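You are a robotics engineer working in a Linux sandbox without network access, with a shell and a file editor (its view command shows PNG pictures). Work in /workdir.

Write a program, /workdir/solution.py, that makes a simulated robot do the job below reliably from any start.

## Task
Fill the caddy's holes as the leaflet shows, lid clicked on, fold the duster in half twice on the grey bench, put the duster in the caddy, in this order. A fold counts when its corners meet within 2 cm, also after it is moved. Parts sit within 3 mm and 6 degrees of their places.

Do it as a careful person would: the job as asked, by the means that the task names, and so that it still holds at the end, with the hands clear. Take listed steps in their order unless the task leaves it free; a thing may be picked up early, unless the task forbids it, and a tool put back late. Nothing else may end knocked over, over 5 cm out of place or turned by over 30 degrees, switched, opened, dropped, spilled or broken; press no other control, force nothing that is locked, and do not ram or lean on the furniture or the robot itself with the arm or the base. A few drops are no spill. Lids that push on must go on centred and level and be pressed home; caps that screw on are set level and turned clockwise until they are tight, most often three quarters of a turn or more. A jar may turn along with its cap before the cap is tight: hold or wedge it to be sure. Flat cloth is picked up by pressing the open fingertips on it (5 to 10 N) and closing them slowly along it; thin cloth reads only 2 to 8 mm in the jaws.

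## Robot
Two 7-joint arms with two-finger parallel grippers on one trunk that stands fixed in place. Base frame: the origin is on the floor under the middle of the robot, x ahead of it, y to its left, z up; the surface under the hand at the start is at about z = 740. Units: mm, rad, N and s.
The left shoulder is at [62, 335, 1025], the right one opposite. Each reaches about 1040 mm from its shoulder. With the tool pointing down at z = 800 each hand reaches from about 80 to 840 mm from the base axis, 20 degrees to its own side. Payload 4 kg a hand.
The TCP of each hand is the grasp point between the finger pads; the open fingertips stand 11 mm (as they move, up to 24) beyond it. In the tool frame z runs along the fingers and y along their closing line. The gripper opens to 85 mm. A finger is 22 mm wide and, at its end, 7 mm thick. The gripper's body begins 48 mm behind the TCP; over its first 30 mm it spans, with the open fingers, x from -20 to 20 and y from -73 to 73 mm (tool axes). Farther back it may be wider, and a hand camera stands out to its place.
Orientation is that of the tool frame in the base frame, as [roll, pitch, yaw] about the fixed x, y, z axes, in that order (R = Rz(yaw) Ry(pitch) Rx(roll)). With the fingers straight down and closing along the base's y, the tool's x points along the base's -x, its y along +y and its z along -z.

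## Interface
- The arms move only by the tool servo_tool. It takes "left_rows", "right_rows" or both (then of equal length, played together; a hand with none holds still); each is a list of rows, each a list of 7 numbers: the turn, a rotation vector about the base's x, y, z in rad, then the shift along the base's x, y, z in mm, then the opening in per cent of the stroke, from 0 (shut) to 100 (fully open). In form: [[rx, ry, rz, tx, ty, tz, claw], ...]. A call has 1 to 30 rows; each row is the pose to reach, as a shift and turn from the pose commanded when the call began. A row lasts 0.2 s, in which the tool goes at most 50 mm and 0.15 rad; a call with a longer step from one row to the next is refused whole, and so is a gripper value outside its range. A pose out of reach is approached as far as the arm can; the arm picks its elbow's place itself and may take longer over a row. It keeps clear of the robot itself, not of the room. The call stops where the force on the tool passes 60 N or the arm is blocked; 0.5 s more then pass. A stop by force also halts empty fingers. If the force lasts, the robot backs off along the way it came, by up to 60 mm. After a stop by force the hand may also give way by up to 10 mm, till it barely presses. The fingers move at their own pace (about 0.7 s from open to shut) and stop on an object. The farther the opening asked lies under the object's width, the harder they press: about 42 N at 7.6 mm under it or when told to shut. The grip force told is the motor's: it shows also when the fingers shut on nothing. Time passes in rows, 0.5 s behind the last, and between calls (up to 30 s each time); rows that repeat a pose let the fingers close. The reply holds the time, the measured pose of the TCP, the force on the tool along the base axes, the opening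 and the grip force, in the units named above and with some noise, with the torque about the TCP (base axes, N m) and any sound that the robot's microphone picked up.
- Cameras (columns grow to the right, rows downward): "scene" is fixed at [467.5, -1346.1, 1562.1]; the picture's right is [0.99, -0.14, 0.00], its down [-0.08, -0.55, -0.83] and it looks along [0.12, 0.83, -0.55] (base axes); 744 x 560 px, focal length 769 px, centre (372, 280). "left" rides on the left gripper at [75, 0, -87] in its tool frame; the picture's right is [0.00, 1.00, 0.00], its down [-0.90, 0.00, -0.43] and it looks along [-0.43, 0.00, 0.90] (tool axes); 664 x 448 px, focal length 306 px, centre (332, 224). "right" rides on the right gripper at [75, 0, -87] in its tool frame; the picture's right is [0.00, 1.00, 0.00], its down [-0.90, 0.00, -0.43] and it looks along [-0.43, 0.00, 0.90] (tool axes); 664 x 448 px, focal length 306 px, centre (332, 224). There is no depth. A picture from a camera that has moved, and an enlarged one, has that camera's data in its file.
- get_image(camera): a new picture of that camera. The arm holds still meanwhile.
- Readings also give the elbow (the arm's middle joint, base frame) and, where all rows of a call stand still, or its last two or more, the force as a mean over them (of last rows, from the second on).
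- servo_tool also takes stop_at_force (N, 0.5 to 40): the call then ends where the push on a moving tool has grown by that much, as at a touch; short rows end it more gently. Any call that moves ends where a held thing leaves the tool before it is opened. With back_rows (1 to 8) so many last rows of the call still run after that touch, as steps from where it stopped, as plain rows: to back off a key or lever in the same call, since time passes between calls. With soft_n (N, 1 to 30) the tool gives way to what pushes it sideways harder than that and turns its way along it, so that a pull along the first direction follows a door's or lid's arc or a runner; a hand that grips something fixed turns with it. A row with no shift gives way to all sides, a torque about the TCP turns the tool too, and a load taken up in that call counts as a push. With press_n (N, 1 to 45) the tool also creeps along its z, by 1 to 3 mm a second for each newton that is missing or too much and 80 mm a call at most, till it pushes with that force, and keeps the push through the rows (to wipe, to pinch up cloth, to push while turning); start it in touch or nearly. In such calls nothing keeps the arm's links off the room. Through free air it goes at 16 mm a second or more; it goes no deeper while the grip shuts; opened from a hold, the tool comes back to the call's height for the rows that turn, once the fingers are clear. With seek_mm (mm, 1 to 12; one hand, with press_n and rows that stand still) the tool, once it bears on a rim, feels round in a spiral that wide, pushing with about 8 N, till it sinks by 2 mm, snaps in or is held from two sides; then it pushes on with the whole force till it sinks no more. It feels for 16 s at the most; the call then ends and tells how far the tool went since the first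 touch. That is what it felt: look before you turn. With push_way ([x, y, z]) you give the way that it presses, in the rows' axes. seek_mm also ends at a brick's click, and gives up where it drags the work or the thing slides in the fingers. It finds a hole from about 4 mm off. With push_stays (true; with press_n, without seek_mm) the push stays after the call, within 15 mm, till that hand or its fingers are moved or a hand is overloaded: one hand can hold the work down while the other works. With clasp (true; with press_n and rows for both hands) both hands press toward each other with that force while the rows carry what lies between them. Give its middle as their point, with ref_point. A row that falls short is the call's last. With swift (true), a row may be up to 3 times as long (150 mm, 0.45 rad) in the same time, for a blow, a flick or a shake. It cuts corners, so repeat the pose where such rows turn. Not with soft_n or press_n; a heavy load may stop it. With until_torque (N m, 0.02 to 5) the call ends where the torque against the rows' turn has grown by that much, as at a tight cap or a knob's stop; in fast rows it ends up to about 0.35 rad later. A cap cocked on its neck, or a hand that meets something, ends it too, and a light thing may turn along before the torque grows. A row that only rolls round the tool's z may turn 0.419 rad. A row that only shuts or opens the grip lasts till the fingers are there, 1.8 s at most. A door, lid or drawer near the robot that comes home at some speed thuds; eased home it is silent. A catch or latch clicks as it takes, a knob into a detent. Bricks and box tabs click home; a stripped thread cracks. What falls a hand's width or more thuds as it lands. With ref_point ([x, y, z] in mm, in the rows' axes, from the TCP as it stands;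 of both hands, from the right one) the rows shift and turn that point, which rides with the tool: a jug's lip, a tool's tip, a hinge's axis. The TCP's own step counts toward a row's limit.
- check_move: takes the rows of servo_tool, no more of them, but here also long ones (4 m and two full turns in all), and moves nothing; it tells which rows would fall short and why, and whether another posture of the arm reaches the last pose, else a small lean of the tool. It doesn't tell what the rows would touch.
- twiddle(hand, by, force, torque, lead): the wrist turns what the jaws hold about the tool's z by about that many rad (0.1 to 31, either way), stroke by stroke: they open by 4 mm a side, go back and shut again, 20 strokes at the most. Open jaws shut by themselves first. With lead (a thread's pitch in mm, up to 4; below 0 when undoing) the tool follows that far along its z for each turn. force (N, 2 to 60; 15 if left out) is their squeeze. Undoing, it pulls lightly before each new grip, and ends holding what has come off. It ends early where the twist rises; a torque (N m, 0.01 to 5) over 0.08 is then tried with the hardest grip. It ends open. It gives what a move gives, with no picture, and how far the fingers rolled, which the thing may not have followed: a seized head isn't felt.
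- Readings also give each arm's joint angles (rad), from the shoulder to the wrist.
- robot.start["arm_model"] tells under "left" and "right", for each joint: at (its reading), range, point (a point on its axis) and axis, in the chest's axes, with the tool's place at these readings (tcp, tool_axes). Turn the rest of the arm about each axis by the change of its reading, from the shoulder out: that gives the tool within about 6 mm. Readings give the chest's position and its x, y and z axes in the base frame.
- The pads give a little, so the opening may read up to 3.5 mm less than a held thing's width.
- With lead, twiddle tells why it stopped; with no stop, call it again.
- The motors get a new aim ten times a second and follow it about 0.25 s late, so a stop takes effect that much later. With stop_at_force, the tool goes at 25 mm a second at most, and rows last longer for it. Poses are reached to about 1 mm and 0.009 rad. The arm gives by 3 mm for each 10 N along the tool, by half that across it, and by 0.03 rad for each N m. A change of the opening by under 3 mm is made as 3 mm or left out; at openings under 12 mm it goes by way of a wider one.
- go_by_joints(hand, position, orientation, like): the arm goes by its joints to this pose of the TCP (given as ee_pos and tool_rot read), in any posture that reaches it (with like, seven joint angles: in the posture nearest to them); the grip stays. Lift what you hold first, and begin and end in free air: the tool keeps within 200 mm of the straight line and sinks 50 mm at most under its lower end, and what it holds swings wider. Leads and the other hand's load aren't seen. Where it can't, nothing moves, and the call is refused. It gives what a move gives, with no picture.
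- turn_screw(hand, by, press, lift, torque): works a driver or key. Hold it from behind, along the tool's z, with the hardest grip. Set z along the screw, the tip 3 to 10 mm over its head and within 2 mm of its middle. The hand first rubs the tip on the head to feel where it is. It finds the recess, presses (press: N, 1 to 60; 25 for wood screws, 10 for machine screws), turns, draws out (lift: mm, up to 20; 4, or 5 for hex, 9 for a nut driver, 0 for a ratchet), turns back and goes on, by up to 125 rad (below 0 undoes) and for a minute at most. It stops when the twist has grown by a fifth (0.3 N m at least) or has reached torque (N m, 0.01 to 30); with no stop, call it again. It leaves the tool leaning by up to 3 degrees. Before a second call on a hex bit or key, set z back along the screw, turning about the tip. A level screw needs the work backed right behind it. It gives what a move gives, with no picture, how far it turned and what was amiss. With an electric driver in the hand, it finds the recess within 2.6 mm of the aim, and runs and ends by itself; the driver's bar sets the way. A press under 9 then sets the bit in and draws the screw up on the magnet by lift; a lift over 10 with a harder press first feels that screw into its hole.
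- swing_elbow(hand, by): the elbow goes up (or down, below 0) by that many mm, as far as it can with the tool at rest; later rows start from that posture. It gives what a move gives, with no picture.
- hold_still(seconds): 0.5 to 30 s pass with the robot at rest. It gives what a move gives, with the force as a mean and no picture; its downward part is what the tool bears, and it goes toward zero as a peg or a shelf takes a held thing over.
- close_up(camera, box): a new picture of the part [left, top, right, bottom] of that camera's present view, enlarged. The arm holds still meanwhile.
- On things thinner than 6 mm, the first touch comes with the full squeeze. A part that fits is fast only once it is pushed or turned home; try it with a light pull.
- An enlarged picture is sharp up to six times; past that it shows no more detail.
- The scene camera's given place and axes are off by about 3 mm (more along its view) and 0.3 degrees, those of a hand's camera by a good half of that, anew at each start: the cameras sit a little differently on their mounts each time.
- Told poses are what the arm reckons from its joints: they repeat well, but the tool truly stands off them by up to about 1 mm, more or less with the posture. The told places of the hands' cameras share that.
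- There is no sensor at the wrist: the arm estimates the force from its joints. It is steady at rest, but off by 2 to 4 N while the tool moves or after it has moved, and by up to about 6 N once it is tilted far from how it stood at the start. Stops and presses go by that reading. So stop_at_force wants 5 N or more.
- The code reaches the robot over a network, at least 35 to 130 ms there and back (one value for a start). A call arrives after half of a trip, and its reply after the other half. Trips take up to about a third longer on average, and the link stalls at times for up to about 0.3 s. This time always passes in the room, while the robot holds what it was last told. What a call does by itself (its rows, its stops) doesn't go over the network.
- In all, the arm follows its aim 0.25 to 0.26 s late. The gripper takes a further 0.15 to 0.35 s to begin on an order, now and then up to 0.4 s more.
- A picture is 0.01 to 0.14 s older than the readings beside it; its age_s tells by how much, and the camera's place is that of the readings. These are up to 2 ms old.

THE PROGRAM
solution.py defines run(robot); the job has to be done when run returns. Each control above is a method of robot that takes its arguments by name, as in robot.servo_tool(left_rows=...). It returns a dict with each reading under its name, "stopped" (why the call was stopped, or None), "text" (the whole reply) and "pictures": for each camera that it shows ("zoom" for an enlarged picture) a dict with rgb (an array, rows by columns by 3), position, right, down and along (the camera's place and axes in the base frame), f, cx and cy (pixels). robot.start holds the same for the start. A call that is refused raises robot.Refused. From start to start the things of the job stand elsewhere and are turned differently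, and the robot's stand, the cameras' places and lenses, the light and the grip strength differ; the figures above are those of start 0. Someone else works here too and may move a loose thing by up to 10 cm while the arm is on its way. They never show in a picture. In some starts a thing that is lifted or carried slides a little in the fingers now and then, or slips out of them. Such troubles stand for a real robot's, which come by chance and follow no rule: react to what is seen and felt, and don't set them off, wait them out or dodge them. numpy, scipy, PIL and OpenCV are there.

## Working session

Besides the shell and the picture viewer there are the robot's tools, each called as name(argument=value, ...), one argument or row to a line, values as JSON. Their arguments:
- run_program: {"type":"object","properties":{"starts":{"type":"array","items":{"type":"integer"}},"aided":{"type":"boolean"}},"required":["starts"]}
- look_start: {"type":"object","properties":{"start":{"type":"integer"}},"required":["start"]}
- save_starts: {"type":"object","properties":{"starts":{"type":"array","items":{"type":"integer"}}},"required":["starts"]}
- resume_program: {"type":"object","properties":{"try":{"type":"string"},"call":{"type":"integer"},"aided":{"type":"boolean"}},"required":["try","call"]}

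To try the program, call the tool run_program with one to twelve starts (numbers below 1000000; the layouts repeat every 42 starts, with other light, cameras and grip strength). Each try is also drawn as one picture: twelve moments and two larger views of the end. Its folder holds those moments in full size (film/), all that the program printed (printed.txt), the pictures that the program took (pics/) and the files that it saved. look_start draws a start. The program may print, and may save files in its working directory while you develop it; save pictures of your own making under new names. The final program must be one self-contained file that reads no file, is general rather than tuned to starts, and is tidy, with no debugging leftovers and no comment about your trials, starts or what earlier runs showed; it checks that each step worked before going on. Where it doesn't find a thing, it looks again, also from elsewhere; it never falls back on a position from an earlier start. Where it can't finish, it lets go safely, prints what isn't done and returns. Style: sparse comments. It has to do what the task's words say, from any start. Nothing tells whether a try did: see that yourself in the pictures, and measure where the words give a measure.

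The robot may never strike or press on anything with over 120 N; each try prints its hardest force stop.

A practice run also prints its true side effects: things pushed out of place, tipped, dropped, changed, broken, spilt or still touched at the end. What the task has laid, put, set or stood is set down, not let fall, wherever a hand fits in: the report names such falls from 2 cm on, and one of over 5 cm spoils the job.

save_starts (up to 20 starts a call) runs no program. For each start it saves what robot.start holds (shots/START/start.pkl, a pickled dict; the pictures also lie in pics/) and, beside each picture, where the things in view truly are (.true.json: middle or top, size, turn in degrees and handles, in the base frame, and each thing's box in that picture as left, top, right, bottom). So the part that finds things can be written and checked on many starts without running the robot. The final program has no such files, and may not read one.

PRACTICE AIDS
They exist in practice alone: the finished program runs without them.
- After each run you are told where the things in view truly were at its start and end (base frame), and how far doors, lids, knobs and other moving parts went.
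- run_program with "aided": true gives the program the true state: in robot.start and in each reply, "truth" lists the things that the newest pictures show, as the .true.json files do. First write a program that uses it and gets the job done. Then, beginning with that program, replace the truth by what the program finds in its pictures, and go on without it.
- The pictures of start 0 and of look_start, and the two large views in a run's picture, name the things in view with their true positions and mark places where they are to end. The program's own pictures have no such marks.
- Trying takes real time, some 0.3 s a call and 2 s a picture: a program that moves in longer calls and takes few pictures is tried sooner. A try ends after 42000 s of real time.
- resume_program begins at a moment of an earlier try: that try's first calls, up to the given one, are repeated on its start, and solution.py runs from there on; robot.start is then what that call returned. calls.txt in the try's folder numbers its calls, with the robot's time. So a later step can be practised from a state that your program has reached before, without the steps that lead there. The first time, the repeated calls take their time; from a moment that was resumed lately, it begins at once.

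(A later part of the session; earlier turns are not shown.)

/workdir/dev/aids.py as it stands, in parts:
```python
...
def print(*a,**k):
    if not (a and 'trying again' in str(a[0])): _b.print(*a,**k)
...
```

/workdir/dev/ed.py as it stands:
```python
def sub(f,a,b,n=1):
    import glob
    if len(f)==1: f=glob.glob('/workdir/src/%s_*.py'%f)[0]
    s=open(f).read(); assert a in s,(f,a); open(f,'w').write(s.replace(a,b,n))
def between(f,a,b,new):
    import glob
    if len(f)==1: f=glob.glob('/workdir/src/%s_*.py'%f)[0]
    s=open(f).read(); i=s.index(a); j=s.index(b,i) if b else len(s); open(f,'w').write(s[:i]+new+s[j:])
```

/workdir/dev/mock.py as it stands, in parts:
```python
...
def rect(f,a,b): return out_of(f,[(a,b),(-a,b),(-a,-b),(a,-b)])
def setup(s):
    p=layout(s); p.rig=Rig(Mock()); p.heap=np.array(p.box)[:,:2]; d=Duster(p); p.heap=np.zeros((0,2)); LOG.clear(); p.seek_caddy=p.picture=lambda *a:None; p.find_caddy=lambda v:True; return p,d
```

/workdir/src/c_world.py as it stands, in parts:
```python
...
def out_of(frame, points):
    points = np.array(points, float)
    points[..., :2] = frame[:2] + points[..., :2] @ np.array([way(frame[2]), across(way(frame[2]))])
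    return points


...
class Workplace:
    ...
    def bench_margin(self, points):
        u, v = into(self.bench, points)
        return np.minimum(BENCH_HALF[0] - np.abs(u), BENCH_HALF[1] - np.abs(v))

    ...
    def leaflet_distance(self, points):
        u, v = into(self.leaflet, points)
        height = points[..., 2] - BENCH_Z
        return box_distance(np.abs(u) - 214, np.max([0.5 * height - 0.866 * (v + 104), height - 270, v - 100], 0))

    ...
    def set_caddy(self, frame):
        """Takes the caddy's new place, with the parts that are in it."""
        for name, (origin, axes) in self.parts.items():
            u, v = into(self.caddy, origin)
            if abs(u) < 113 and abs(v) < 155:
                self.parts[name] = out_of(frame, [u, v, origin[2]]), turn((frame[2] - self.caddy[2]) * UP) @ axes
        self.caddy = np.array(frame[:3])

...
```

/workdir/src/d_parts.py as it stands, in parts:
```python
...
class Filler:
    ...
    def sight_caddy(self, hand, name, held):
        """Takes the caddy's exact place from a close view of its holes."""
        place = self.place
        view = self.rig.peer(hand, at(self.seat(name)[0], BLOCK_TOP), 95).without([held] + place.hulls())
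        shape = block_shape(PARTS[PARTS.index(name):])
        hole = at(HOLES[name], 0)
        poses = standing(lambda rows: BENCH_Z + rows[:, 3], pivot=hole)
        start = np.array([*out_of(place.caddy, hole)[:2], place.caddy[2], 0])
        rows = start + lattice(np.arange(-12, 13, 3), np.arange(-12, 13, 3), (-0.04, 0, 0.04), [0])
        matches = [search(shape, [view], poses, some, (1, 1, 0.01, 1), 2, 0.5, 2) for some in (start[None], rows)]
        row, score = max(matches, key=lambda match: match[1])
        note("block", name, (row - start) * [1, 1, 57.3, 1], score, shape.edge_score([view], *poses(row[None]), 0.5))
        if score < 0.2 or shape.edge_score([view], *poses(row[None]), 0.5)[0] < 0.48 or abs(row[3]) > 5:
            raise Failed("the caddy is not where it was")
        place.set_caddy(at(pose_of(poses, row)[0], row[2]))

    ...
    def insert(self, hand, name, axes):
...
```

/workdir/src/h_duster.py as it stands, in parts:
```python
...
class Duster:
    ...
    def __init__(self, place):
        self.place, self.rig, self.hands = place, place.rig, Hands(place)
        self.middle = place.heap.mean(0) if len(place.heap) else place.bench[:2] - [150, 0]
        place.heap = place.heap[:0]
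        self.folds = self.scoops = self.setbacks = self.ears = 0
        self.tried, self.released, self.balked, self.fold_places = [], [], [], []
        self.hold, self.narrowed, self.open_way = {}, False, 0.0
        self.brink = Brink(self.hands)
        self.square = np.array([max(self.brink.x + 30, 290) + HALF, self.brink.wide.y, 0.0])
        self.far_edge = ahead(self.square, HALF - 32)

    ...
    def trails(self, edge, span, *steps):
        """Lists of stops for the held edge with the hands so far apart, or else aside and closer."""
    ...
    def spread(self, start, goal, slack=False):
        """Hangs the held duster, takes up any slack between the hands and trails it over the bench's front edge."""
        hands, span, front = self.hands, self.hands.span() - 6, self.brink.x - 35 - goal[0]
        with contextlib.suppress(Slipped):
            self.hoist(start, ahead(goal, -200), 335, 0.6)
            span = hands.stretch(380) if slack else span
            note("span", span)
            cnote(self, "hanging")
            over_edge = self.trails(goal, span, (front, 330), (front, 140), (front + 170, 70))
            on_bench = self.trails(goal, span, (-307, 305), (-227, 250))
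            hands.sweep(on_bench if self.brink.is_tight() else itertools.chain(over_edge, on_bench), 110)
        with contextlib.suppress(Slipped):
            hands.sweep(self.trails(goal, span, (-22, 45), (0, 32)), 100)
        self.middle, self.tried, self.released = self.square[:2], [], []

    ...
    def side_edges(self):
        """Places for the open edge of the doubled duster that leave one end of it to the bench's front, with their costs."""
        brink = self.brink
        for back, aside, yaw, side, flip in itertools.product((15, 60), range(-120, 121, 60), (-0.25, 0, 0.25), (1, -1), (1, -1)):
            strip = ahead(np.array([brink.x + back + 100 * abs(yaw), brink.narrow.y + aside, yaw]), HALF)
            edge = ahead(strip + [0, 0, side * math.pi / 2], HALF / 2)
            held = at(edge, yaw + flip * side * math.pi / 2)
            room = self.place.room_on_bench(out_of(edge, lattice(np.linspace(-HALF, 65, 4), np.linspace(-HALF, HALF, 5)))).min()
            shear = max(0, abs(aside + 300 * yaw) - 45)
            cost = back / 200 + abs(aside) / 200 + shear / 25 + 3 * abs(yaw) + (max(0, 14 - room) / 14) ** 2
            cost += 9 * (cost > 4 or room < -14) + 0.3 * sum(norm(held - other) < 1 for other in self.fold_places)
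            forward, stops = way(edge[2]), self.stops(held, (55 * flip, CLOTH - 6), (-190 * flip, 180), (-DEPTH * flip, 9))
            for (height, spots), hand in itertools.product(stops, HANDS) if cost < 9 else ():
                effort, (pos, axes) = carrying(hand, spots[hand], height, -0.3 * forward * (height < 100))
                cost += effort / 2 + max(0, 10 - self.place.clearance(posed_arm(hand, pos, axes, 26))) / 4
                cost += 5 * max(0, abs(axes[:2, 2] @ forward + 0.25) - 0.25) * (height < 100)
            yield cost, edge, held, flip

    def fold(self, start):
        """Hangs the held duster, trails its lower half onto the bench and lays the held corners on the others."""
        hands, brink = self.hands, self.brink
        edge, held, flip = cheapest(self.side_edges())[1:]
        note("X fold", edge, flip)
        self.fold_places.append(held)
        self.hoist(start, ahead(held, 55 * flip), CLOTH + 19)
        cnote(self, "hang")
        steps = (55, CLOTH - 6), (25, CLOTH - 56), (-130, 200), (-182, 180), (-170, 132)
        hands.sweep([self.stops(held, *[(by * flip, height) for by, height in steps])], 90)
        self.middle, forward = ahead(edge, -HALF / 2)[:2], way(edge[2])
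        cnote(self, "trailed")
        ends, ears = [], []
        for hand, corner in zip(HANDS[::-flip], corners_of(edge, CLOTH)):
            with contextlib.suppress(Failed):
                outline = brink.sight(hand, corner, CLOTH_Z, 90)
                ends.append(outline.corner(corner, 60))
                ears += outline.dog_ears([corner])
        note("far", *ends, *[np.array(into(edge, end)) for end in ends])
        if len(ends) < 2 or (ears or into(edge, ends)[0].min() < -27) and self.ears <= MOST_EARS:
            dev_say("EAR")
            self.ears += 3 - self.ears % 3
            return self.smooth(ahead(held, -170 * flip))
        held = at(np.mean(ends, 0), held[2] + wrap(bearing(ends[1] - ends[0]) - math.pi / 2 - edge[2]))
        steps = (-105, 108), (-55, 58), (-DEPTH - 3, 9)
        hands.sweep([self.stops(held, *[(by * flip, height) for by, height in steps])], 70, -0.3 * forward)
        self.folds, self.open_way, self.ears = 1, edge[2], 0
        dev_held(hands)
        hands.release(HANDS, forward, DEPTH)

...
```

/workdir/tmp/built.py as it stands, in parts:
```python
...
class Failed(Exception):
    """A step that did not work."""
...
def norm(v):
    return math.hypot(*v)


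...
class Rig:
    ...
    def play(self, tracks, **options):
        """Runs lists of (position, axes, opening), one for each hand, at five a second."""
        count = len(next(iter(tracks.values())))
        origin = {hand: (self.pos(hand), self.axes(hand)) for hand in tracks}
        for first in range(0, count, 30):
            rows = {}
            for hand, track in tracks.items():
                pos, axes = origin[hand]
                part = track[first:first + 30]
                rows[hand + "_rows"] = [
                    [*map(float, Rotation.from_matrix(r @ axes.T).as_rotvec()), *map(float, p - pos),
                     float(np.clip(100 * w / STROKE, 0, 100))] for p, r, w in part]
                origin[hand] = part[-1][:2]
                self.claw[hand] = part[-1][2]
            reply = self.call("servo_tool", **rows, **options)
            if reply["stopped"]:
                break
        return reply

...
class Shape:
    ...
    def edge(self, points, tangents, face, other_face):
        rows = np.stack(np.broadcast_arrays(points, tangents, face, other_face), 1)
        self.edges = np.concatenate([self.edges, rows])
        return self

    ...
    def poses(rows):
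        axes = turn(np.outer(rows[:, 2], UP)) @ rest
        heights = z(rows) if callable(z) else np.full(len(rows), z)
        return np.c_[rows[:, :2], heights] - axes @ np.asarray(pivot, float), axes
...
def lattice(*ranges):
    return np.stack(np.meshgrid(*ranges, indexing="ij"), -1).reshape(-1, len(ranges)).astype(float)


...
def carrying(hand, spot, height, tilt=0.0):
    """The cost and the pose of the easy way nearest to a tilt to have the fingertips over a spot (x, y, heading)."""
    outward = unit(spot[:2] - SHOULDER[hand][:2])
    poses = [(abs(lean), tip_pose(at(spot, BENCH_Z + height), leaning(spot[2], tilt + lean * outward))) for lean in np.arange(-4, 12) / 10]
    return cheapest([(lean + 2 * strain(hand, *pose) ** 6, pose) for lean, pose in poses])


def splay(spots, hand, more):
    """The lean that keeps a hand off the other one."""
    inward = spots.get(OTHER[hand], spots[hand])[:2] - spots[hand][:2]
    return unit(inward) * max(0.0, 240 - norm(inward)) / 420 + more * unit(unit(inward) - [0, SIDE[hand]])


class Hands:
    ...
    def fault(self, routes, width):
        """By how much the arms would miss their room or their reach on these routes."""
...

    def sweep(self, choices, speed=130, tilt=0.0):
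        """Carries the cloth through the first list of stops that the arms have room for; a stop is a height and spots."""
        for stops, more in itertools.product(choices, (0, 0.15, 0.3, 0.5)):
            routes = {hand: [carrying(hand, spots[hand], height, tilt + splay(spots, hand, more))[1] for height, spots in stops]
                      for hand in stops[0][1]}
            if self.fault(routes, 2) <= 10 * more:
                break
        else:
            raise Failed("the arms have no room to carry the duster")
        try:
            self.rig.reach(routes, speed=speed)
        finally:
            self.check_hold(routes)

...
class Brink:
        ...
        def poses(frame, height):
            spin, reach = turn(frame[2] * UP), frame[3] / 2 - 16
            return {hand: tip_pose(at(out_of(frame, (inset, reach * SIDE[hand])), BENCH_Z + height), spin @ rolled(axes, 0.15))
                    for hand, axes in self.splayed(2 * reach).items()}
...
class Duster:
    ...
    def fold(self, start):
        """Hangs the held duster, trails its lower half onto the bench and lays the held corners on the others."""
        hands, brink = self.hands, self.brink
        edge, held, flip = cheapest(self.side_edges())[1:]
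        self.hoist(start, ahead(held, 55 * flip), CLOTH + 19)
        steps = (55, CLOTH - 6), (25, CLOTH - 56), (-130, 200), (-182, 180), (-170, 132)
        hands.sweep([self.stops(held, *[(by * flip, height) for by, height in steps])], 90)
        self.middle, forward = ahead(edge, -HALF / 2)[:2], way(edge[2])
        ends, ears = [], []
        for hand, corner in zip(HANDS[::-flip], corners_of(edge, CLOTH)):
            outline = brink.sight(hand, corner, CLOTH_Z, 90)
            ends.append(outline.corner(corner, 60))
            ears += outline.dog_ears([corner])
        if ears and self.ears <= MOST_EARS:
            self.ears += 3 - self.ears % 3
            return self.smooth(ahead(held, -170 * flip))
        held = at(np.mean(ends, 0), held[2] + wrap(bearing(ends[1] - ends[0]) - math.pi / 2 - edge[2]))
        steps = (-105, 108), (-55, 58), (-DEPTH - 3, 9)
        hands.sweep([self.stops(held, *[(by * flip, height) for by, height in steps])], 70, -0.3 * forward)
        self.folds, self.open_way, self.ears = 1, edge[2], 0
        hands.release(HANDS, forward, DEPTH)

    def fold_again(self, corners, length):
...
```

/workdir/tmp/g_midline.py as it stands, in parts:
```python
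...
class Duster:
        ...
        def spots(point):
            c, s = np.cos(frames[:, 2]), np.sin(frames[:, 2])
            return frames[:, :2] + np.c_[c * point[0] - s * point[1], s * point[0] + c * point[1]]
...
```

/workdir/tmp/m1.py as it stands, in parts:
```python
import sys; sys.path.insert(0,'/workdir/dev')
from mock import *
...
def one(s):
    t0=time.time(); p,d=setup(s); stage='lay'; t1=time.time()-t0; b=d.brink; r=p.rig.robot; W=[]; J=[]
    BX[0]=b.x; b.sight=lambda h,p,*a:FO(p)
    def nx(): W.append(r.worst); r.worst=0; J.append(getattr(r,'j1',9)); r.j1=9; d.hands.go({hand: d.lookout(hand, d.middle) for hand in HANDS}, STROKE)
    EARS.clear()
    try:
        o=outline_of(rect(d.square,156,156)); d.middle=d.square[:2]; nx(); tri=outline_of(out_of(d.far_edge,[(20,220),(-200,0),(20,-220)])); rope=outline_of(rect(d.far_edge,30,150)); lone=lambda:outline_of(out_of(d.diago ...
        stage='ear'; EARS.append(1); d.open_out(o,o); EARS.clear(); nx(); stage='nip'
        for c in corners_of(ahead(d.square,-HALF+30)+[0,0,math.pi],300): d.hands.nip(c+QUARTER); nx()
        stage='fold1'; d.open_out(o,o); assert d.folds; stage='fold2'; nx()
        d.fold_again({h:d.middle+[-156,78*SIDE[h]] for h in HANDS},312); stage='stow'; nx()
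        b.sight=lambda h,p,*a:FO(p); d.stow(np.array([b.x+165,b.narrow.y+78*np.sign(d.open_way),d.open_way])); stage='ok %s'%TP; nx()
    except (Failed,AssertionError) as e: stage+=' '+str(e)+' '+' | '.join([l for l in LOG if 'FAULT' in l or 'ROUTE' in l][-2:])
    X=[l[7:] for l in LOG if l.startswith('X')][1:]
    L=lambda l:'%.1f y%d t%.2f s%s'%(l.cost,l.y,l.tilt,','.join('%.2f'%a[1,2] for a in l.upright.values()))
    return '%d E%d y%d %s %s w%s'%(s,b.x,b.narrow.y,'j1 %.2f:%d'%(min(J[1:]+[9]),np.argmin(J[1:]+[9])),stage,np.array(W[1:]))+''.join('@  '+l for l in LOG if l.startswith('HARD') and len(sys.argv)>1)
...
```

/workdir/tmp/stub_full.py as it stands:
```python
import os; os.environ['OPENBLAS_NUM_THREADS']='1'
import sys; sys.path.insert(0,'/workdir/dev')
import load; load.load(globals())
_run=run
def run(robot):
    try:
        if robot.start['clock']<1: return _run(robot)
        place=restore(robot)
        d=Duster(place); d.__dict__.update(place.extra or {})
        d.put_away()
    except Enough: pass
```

```bash
cd /workdir && sed -n 238,264p runs/104_start435/trace.txt | sed 's/ J\[[^]]*\]//g; s/servo_tool//' | cut -c1-290;  awk -F'[[ ]' '$2>=238 && $2<=264' runs/104_start435/notes.txt | cut -c1-150; ls runs/104_start435/film
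```

```text
238 t497.9 (1762s)  {'left_rows': 14} l [ 570.7  161.5 1079.6] hd-5 lean[ 15. -22.] w84.8 F[-1.2 -1.1 -1.6]  C[[577, 138, 774], [745, 128, 757], [758, -110, 766], [754, 55, 757]] 
239 t497.9 (1763s) get_image {'camera': 'left'}  
240 t497.9 (1764s) close_up {'camera': 'left', 'box': [54, 0, 542, 329]}  
241 t501.4 (1775s)  {'left_rows': 13} l [621.7 132.3 829.1] hd-56 lean[ 0. -0.] w62.0 F[-1.1  0.6  0.2]  C[[577, 138, 774], [745, 128, 758], [758, -110, 766], [754, 54, 757]] 
242 t504.5 (1785s)  {'left_rows': 4, 'stop_at_force': 15} l [621.7 134.  764.4] hd-55 lean[ 0. -0.] w62.0 F[-0.5 -0.8  0.4]  C[[580, 124, 766], [745, 128, 757], [758, -110, 766], [754, 54, 757]] 
243 t505.5 (1789s)  {'left_rows': 2} l [620.4 132.6 760.4] hd-55 lean[ 0. -0.] w62.0 F[-0.3  1.4 -0.7]  C[[580, 119, 761], [745, 128, 757], [758, -110, 766], [754, 54, 757]] 
244 t506.7 (1794s)  {'left_rows': 3, 'press_n': 10, 'push_way': [0, 0, -1]} l [621.9 132.2 759.4] hd-56 lean[ 0. -0.] w62.7 F[-3.3  2.1 11.5]  C[[581, 119, 760], [745, 128, 757], [758, -110, 766], [754, 54, 757]] 
245 t515.1 (1830s)  {'left_rows': 12, 'press_n': 10, 'push_way': [0, 0, -1]} l [622.7 131.4 765.3] hd-56 lean[ 1. -0.] w5.9 F[-1.3 -0.4  9.7]  C[[593, 145, 744], [735, 122, 758], [758, -110, 766], [752, 52, 758]] 
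246 t517.0 (1839s)  {'left_rows': 4} l [621.1 132.6 797.5] hd-56 lean[-0.  0.] w2.0 F[-0.8  0.  -2.2]  C[[589, 138, 777], [726, 120, 760], [758, -110, 766], [746, 50, 755]] 
247 t522.5 (1867s)  {'left_rows': 24, 'right_rows': 24} l [ 573.4  151.8 1099.3] hd-91 lean[ 0. -0.] w2.0 F[ 0.3 -0.3 -0.3] r [ 573.5 -111.9 1099.6] hd-2 lean[0. 0.] w2.0 F[ 2.9  0.1 -1.7]  C[[552, 178, 1081], [640, 30, 928], [553, -131, 1088], [569, -8, 883]] 
248 t523.7 (1873s)  {'left_rows': 3, 'right_rows': 3} l [ 573.   142.2 1099.3] hd-91 lean[ 0. -0.] w2.0 F[-0.3  0.1 -2.2] r [ 574.  -101.9 1099.3] hd-2 lean[0. 0.] w2.0 F[ 1.4 -1.  -2.2]  C[[551, 168, 1081], [637, 27, 909], [543, -117, 1079], [574, -10, 879]] 
249 t524.9 (1879s)  {'left_rows': 3, 'right_rows': 3} l [ 573.8  144.9 1099.5] hd-91 lean[ 0. -0.] w2.0 F[-0.7 -1.9 -1.1] r [ 573.6 -106.  1099.4] hd-2 lean[0. 0.] w2.0 F[ 1.7  0.6 -1.3]  C[[552, 171, 1081], [635, 27, 913], [542, -121, 1078], [571, -9, 880]] 
250 t526.0 (1884s)  {'left_rows': 3, 'right_rows': 3} l [ 573.4  150.7 1099.1] hd-91 lean[ 0. -0.] w2.0 F[-0.7 -1.8 -0.8] r [ 573.  -110.1 1099.9] hd-2 lean[0. 0.] w2.0 F[ 2.   0.5 -2.1]  C[[551, 176, 1081], [637, 28, 922], [541, -125, 1079], [567, -8, 882]] 
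251 t527.2 (1890s)  {'left_rows': 3, 'right_rows': 3} l [ 573.3  153.1 1099. ] hd-91 lean[ 0. -0.] w2.0 F[-0.6 -1.4 -0.6] r [ 573.7 -113.9 1099.6] hd-1 lean[0. 0.] w2.0 F[-0.1  0.9 -0.8]  C[[551, 179, 1080], [639, 30, 931], [541, -127, 1078], [567, -6, 881]] 
252 t528.4 (1896s)  {'left_rows': 3, 'right_rows': 3} l [ 573.2  158.2 1099.3] hd-91 lean[ 0. -1.] w2.0 F[-0.4 -1.4 -1.4] r [ 573.5 -118.  1099.4] hd-2 lean[0. 0.] w2.0 F[ 0.7  0.6 -2.1]  C[[551, 184, 1081], [642, 30, 943], [541, -133, 1078], [567, 2, 880]] 
253 t529.6 (1902s)  {'left_rows': 3, 'right_rows': 3} l [ 573.4  161.4 1099.2] hd-91 lean[ 0. -0.] w2.0 F[-0.1 -1.1 -1.1] r [ 573.7 -121.6 1099.4] hd-2 lean[0. 0.] w2.0 F[ 1.   0.7 -1.5]  C[[551, 187, 1081], [642, 27, 949], [542, -137, 1079], [569, 5, 879]] 
254 t530.8 (1908s)  {'left_rows': 3, 'right_rows': 3} l [ 573.4  165.7 1099.3] hd-91 lean[ 0. -0.] w2.0 F[-0.5 -1.6 -1.1] r [ 573.  -126.2 1100.3] hd-2 lean[0. 0.] w2.0 F[ 1.   1.2 -2.3]  C[[552, 191, 1081], [641, 24, 959], [545, -144, 1082], [570, 10, 879]] 
255 t532.0 (1914s)  {'left_rows': 3, 'right_rows': 3} l [ 573.2  169.6 1099.7] hd-91 lean[ 1. -0.] w2.0 F[-1.1 -0.6 -1.4] r [ 574.3 -129.7 1098.9] hd-2 lean[0. 0.] w2.0 F[ 1.2  0.9 -1.7]  C[[552, 195, 1081], [650, 34, 981], [547, -148, 1082], [573, 13, 879]] 
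256 t533.2 (1920s)  {'left_rows': 3, 'right_rows': 3} l [ 573.5  173.7 1099.2] hd-91 lean[ 0. -0.] w2.0 F[-1.7 -2.1 -0.5] r [ 573.  -133.3 1099.8] hd-1 lean[0. 0.] w2.0 F[ 1.5  1.2 -1.4]  C[[552, 200, 1081], [647, 29, 993], [548, -153, 1084], [573, 15, 880]] 
257 t534.4 (1925s)  {'left_rows': 3, 'right_rows': 3} l [ 573.4  178.  1099.4] hd-91 lean[ 0. -0.] w2.0 F[-1.3 -2.9 -1.5] r [ 573.9 -138.2 1099.2] hd-2 lean[0. 0.] w2.0 F[ 0.3  2.2 -1.2]  C[[552, 204, 1081], [647, 39, 1010], [551, -158, 1085], [573, 18, 880]] 
258 t535.5 (1931s)  {'left_rows': 3, 'right_rows': 3} l [ 573.8  181.7 1099.2] hd-91 lean[ 0. -0.] w2.0 F[-1.2 -3.8 -2. ] r [ 573.4 -142.  1100.5] hd-2 lean[0. 0.] w2.0 F[ 1.7  2.9 -1.4]  C[[552, 208, 1081], [637, 53, 1031], [552, -162, 1087], [572, 20, 881]] 
259 t541.2 (1958s)  {'left_rows': 25, 'right_rows': 25} l [600.  176.9 834.6] hd-92 lean[ 0. -0.] w2.0 F[-2.1 -1.5 -0.3] r [ 601.5 -136.9  834.1] hd-1 lean[-0. -0.] w2.0 F[ 0.9  1.3 -0.8]  C[[579, 203, 816], [628, 34, 741], [581, -157, 822], [454, 3, 740]] 
260 t543.8 (1973s)  {'left_rows': 10, 'right_rows': 10} l [771.1 188.4 797.7] hd-91 lean[  5. -30.] w2.0 F[-2.7 -1.3 -1.2] r [ 768.6 -149.8  797.5] hd-2 lean[11. 32.] w2.0 F[ 0.2  0.1 -0.6]  C[[752, 201, 767], [771, 21, 741], [753, -159, 774], [616, -2, 741]] 
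261 t548.2 (1995s)  {'right_rows': 17} r [ 798.8 -150.4  877.4] hd-2 lean[11. 32.] w26.1 F[ 0.9 -0.2 -2.2]  C[[752, 201, 768], [771, 27, 741], [769, -156, 759], [614, 6, 741]] 
262 t549.4 (2001s)  {'left_rows': 2} l [768.5 185.6 798.4] hd-91 lean[ 11. -20.] w2.0 F[-1.  -1.5 -0.7]  C[[752, 203, 769], [771, 27, 741], [769, -156, 759], [614, 6, 741]] 
263 t551.9 (2014s)  {'right_rows': 9} r [ 571.6 -121.5 1080. ] hd7 lean[15. 22.] w85.1 F[ 2.1  0.6 -1.1]  C[[752, 202, 769], [771, 27, 741], [769, -156, 759], [614, 6, 741]] 
264 t551.9 (2015s) get_image {'camera': 'right'}  
[240 t498] LOOK 0 area 0.35 GLANCE [[577, 138, 774], [745, 128, 757], [758, -110, 766], [754, 55, 757]] sides [196, 169, 238, 165] open 0.35 top 806.0
[240 t498] PASS l 2.18 0 [(0, 44)] | [697.8  26.    0.6] [774.1  20.    0. ]
[245 t515] shut [5.9]
[246 t517] pinched [2.0] [-0.0]
[246 t517] lifted [[589, 138, 777], [726, 120, 760], [758, -110, 766], [746, 50, 755]] sides [181, 139, 232, 160] open 0.29 top 804.00 w 2.00 2.00
[246 t517] SAY k2
[258 t536] pulls 263.56 323.56 [-0.55  1.25  1.15  1.15  1.    0.9   1.4   0.75  1.65  2.55  3.35]
[258 t536] span 313.56
[258 t536] hanging [[552, 208, 1081], [637, 53, 1031], [552, -162, 1087], [572, 20, 881]] sides [275, 183, 237, 275] open 0.17 top 1102.00 w 2.00 2.00
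[259 t541] FAULT right -1.46 [ 0.34  1.12  0.24  0.81 -0.25  1.03 -0.18] 7 8
[259 t541] FAULT right -3.11 [ 0.25  1.11  0.16  0.79 -0.33  1.14 -0.1 ] 5 8
[259 t541] FAULT right -2.85 [ 0.15  1.09  0.06  0.85 -0.42  1.09  0.02] 5 8
[259 t541] FAULT right -0.63 [ 0.01  1.11 -0.06  0.9  -0.54  1.07  0.18] 6 9
00_0s.png
01_35s.png
02_61s.png
03_96s.png
04_145s.png
05_182s.png
06_267s.png
07_343s.png
08_477s.png
09_659s.png
10_733s.png
11_825s.png
```

```bash
cd /workdir && cat > tmp/e.py <<'E'
import sys; sys.path.insert(0,'/workdir/dev')
from ed import *
sub('d','if score < 0.2 or shape.edge_score','if score < 0.1 or shape.edge_score')
between('f','    def sweep(self','        else:\n            raise Failed("the arms have no room','''    def sweep(self, choices, speed=130, tilt=0.0, spares=(0,)):
        """Carries the cloth through the first list of stops that the arms have room for; a stop is a height and spots.

        The spares are the margins to try, for opening the jaws and going on forward at the end.
        """
        for spare, stops, more in itertools.product(spares, choices, (0, 0.15, 0.3, 0.5)):
            routes = {hand: [carrying(hand, spots[hand], height, tilt + splay(spots, hand, more))[1] for height, spots in stops]
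                      for hand in stops[0][1]}
            onward = {hand: [*poses, (poses[-1][0] + [spare, 0, 0], poses[-1][1])] for hand, poses in routes.items()}
            if self.fault(onward, 2 + spare) <= (0 if spare else 10 * more):
                break
''')
sub('h','hands.sweep(self.trails(goal, span, (-22, 45), (0, 32)), 100)','hands.sweep(self.trails(goal, span, (-22, 45), (0, 32)), 100, spares=(30, 0))')
E
python3 tmp/e.py; sed -i 's/^def setup(s):/def setup(s):\n    k=s\/\/42; s%=42/; s/p=layout(s); p.rig=Rig(Mock());/p=layout(s); k and nudge(p,k*42+s); p.rig=Rig(Mock());/' dev/mock.py; cat >> dev/mock.py <<'E'
def nudge(p,seed):
    r=np.random.default_rng(seed); old=p.caddy
    while True:
        c=old+at(r.uniform(60,100)*way(r.uniform(0.5,2.6)),r.uniform(-.3,.3)); K=out_of(c,lattice((-113,0,113),(-155,0,155)))
        if p.bench_margin(K).min()>5 and p.leaflet_distance(np.c_[K,np.full(9,750)]).min()>5: return p.set_caddy(c)
        if r.random()<.01: return
E
python3 tmp/m1.py | cut -c1-220 | grep -v " ok "; python3 - <<'E'
import subprocess
print(subprocess.run('python3 tmp/m1.py '+' '.join(map(str,range(42,84)))+' | grep -v "HARD\\| ok " | cut -c1-230',shell=True,capture_output=True,text=True).stdout)
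E
```

```text
14 E415 y0 j1 0.15:0 fold1 the arms have no room to carry the duster FAULT right -3.02 [-0.3 1.3 -1. 1.5 1.1 0.1 2. ] 7 12 | FAULT right -7.00 [-0.4 1.7 -1.4 1.3 0.9 0.5 2.4] 12 13 w[1.4 0.8 1. 0.9 0.6 0. ]
17 E315 y0 j1 0.09:0 turn the right hand did not reach its place ROUTE fault right 1 30.38 [389.2 138. 829.1] [-0.8 0.3 -0.3 1.9 0.1 1. 0.4] | ROUTE fault right 2 33.60 [389.2 138. 829.1] [ 0. 0.2 -0. 1.6 -0. 1.4 -0. ] w
24 E365 y100 j1 0.10:0 fold1 the arms have no room to carry the duster FAULT right -9.44 [-0. 1.3 -1.1 1.3 0.7 0.2 2.4] 4 11 | FAULT right -21.02 [-0.3 1.6 -1.3 1.2 0.7 0.5 2.7] 12 13 w[1. 0.9 0.8 1. 0.7 0. ]
38 E315 y0 j1 0.09:0 turn the right hand did not reach its place ROUTE fault right 1 31.52 [389.2 118. 829.1] [-0.8 0.3 -0.3 1.9 0.1 1. 0.4] | ROUTE fault right 2 33.34 [389.2 118. 829.1] [ 0. 0.2 -0. 1.6 -0. 1.4 -0. ] w
45 E215 y60 j1 0.07:1 ear the arms have no room to carry the duster FAULT left 107.50 [-2.9 -0.9 -2.7 1.6 -1.1 1.1 2.4] 12 13 | FAULT right 33.13 [ 0. 0.5 -1. 1.6 0.4 1.2 0.5] 0 13 w[0.6 1. 0.4]
51 E215 y80 j1 0.05:1 ear the arms have no room to carry the duster FAULT right 121.99 [ 0.1 1.1 -2. 0.9 1.3 1.8 7.8] 36 50 | FAULT right 119.05 [ 0.1 1.2 -2.2 0.7 1.3 1.9 7.9] 37 51 w[0.5 1. 0.5]
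53 E415 y20 j1 0.14:0 fold1 the arms have no room to carry the duster FAULT right 21.23 [-0.3 1.3 -1. 1.5 1.1 0.1 2. ] 7 12 | FAULT right -4.63 [-0.5 1.7 -1.4 1.4 1. 0.4 2.4] 11 12 w[1.3 0.9 1. 0.8 0.7 0. ]
65 E315 y0 j1 0.09:0 turn the right hand did not reach its place ROUTE fault right 1 31.52 [389.2 118. 829.1] [-0.8 0.3 -0.3 1.9 0.1 1. 0.4] | ROUTE fault right 2 33.34 [389.2 118. 829.1] [ 0. 0.2 -0. 1.6 -0. 1.4 -0. ] w[0.5 0.7]
73 E265 y120 j1 -0.01:0 ear the arms have no room to carry the duster FAULT right 64.91 [ 0.2 0.7 -0.7 1.6 0.5 -0.1 2.1] 3 19 | FAULT right 58.76 [ 0. 0.9 -1.1 1.6 0.4 -0. 2.4] 3 19 w[0.7 1.1 1.1]
```

```bash
cd /workdir && sed -i "s/except (Failed,AssertionError) as e: stage+=' '+str(e)+/except (Failed,AssertionError) as e: import traceback; stage+=' '+' '.join('%s:%d'%(f.name,f.lineno) for f in traceback.extract_tb(e.__traceback__)[2:])+str([l for l in LOG if l[:6]=='X fold'][-1:])+/" tmp/m1.py; python3 tmp/m1.py 45 51 73 53 | cut -c1-260
```

```text
45 E215 y60 j1 0.07:1 ear take_by_faces:281 fold:327 smooth:284 spread:143 sweep:227['X fold [386. 138. 1.6] 1'] FAULT left 107.50 [-2.9 -0.9 -2.7 1.6 -1.1 1.1 2.4] 12 13 | FAULT right 33.13 [ 0. 0.5 -1. 1.6 0.4 1.2 0.5] 0 13 w[0.6 1. 0.4]
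HARD l 0.3 m85 s0.89 5/23 [-1.3 -0.4 -1.7 1.9 -0.3 1.5 -0.3] take_by_faces:281 fold:314
HARD l 1.2 m83 s0.92 28/29 [-2.1 -0.2 -2.1 1.6 -0.2 1.5 1.5] spread:135 hoist:120
51 E215 y80 j1 0.05:1 ear take_by_faces:281 fold:327 smooth:284 spread:135 hoist:120 sweep:227['X fold [386. 158. 1.6] 1'] FAULT right 121.99 [ 0.1 1.1 -2. 0.9 1.3 1.8 7.8] 36 50 | FAULT right 119.05 [ 0.1 1.2 -2.2 0.7 1.3 1.9 7.9] 37 51 w[0.5 1. 0.5]
HARD r 0.9 m87 s0.88 21/26 [ 1.1 0.8 -0.7 2.4 1.7 0.9 -1.7] take_edge:221 scoop:173
HARD r 0.9 m93 s0.87 4/6 [ 1. 0.8 -0.7 2.4 1.8 0.9 -1.7] scoop:166 go:93
HARD r 0.9 m87 s0.86 21/26 [ 1.1 0.8 -0.7 2.4 1.7 0.9 -1.6] take_edge:221 scoop:173
HARD r 0.8 m93 s0.67 0/15 [ 1. 0.7 -0.7 2.4 1.6 0.9 -1.5] take_edge:226 go:93
HARD l 0.3 m76 s0.96 5/27 [-1.3 -0.4 -1.5 1.9 -0.3 1.5 -0.1] take_by_faces:281 fold:314
73 E265 y120 j1 -0.01:0 ear take_by_faces:281 fold:314 sweep:227['X fold [436. 198. 1.6] 1'] FAULT right 64.91 [ 0.2 0.7 -0.7 1.6 0.5 -0.1 2.1] 3 19 | FAULT right 58.76 [ 0. 0.9 -1.1 1.6 0.4 -0. 2.4] 3 19 w[0.7 1.1 1.1]
HARD r 0.5 m83 s0.59 3/4 [ 1.5 0.7 0.1 1.9 0.9 0.6 -0.6] take_edge:207 go:93
HARD r 0.6 m68 s0.47 4/6 [ 1.6 0.8 0.1 1.9 0.9 0.5 -0.7] scoop:166 go:93
HARD r 0.5 m73 s0.47 0/12 [ 1.5 0.8 0.2 1.9 0.9 0.5 -0.7] take_edge:221 scoop:173
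HARD r 0.6 m70 s0.54 19/24 [ 1.6 0.8 0.1 1.9 0.9 0.5 -0.7] take_edge:221 scoop:173
HARD r 0.5 m86 s0.57 0/15 [ 1.5 0.7 0.1 1.9 0.9 0.6 -0.6] take_edge:226 go:93
53 E415 y20 j1 0.14:0 fold1 take_by_faces:281 fold:330 sweep:227['X fold [586.9 25.8 -1.8] -1'] FAULT right 21.23 [-0.3 1.3 -1. 1.5 1.1 0.1 2. ] 7 12 | FAULT right -4.63 [-0.5 1.7 -1.4 1.4 1. 0.4 2.4] 11 12 w[1.3 0.9 1. 0.8 0.7 0. ]
```

```bash
cd /workdir && cat > tmp/e.py <<'E'
import sys; sys.path.insert(0,'/workdir/dev')
from ed import *
sub('h','+ 0.3 * sum(norm(held - other) < 1 for other in self.fold_places)','+ sum(norm((held - other) * [1, 1, 100]) < 20 for other in self.balked_folds)')
sub('h','self.fold_places.append(held)','self.balked_folds.append(held)')
sub('h','self.balked, self.fold_places =','self.balked, self.balked_folds =')
sub('h','''            self.ears += 3 - self.ears % 3
''','''            self.ears += 3 - self.ears % 3
            self.balked_folds.pop()
''')
sub('h','''        self.folds, self.open_way, self.ears = 1, edge[2], 0
''','''        self.folds, self.open_way, self.ears = 1, edge[2], 0
        self.balked_folds.pop()
''')
E
python3 tmp/e.py; python3 tmp/m1.py 14 24 2 35 | grep -v HARD | cut -c1-120; python3 dev/build.py tmp/built.py; sed -i 's/^DEV_LIMIT=.*/DEV_LIMIT=6500/' dev/aids.py; cp tmp/stub_full.py solution.py
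```

```text
14 E415 y0 j1 0.12:8 ok [' [621. 158. -1.6] [ 5.63 '] w[1.4 0.8 1. 0.9 0.6 0. 0.8 1.2 0.3]
24 E365 y100 j1 0.10:0 ok [' [571. 142. -1.6] [ 5.56 '] w[1. 0.9 0.8 1. 0.7 0. 0.9 1.3 0.5]
2 E465 y0 j1 0.12:8 ok [' [671. -98. 1.6] [ 6.08 '] w[1.2 1.2 1.2 1.1 1. 0.4 0.9 1.1 0.8]
35 E415 y0 j1 0.12:8 ok [' [621. 98. -1.6] [ 5.70 '] w[0.8 1.2 1. 1.1 0.9 0.1 0.8 1.2 0.5]
undefined set()
twice []
2787 lines, longest 144
```

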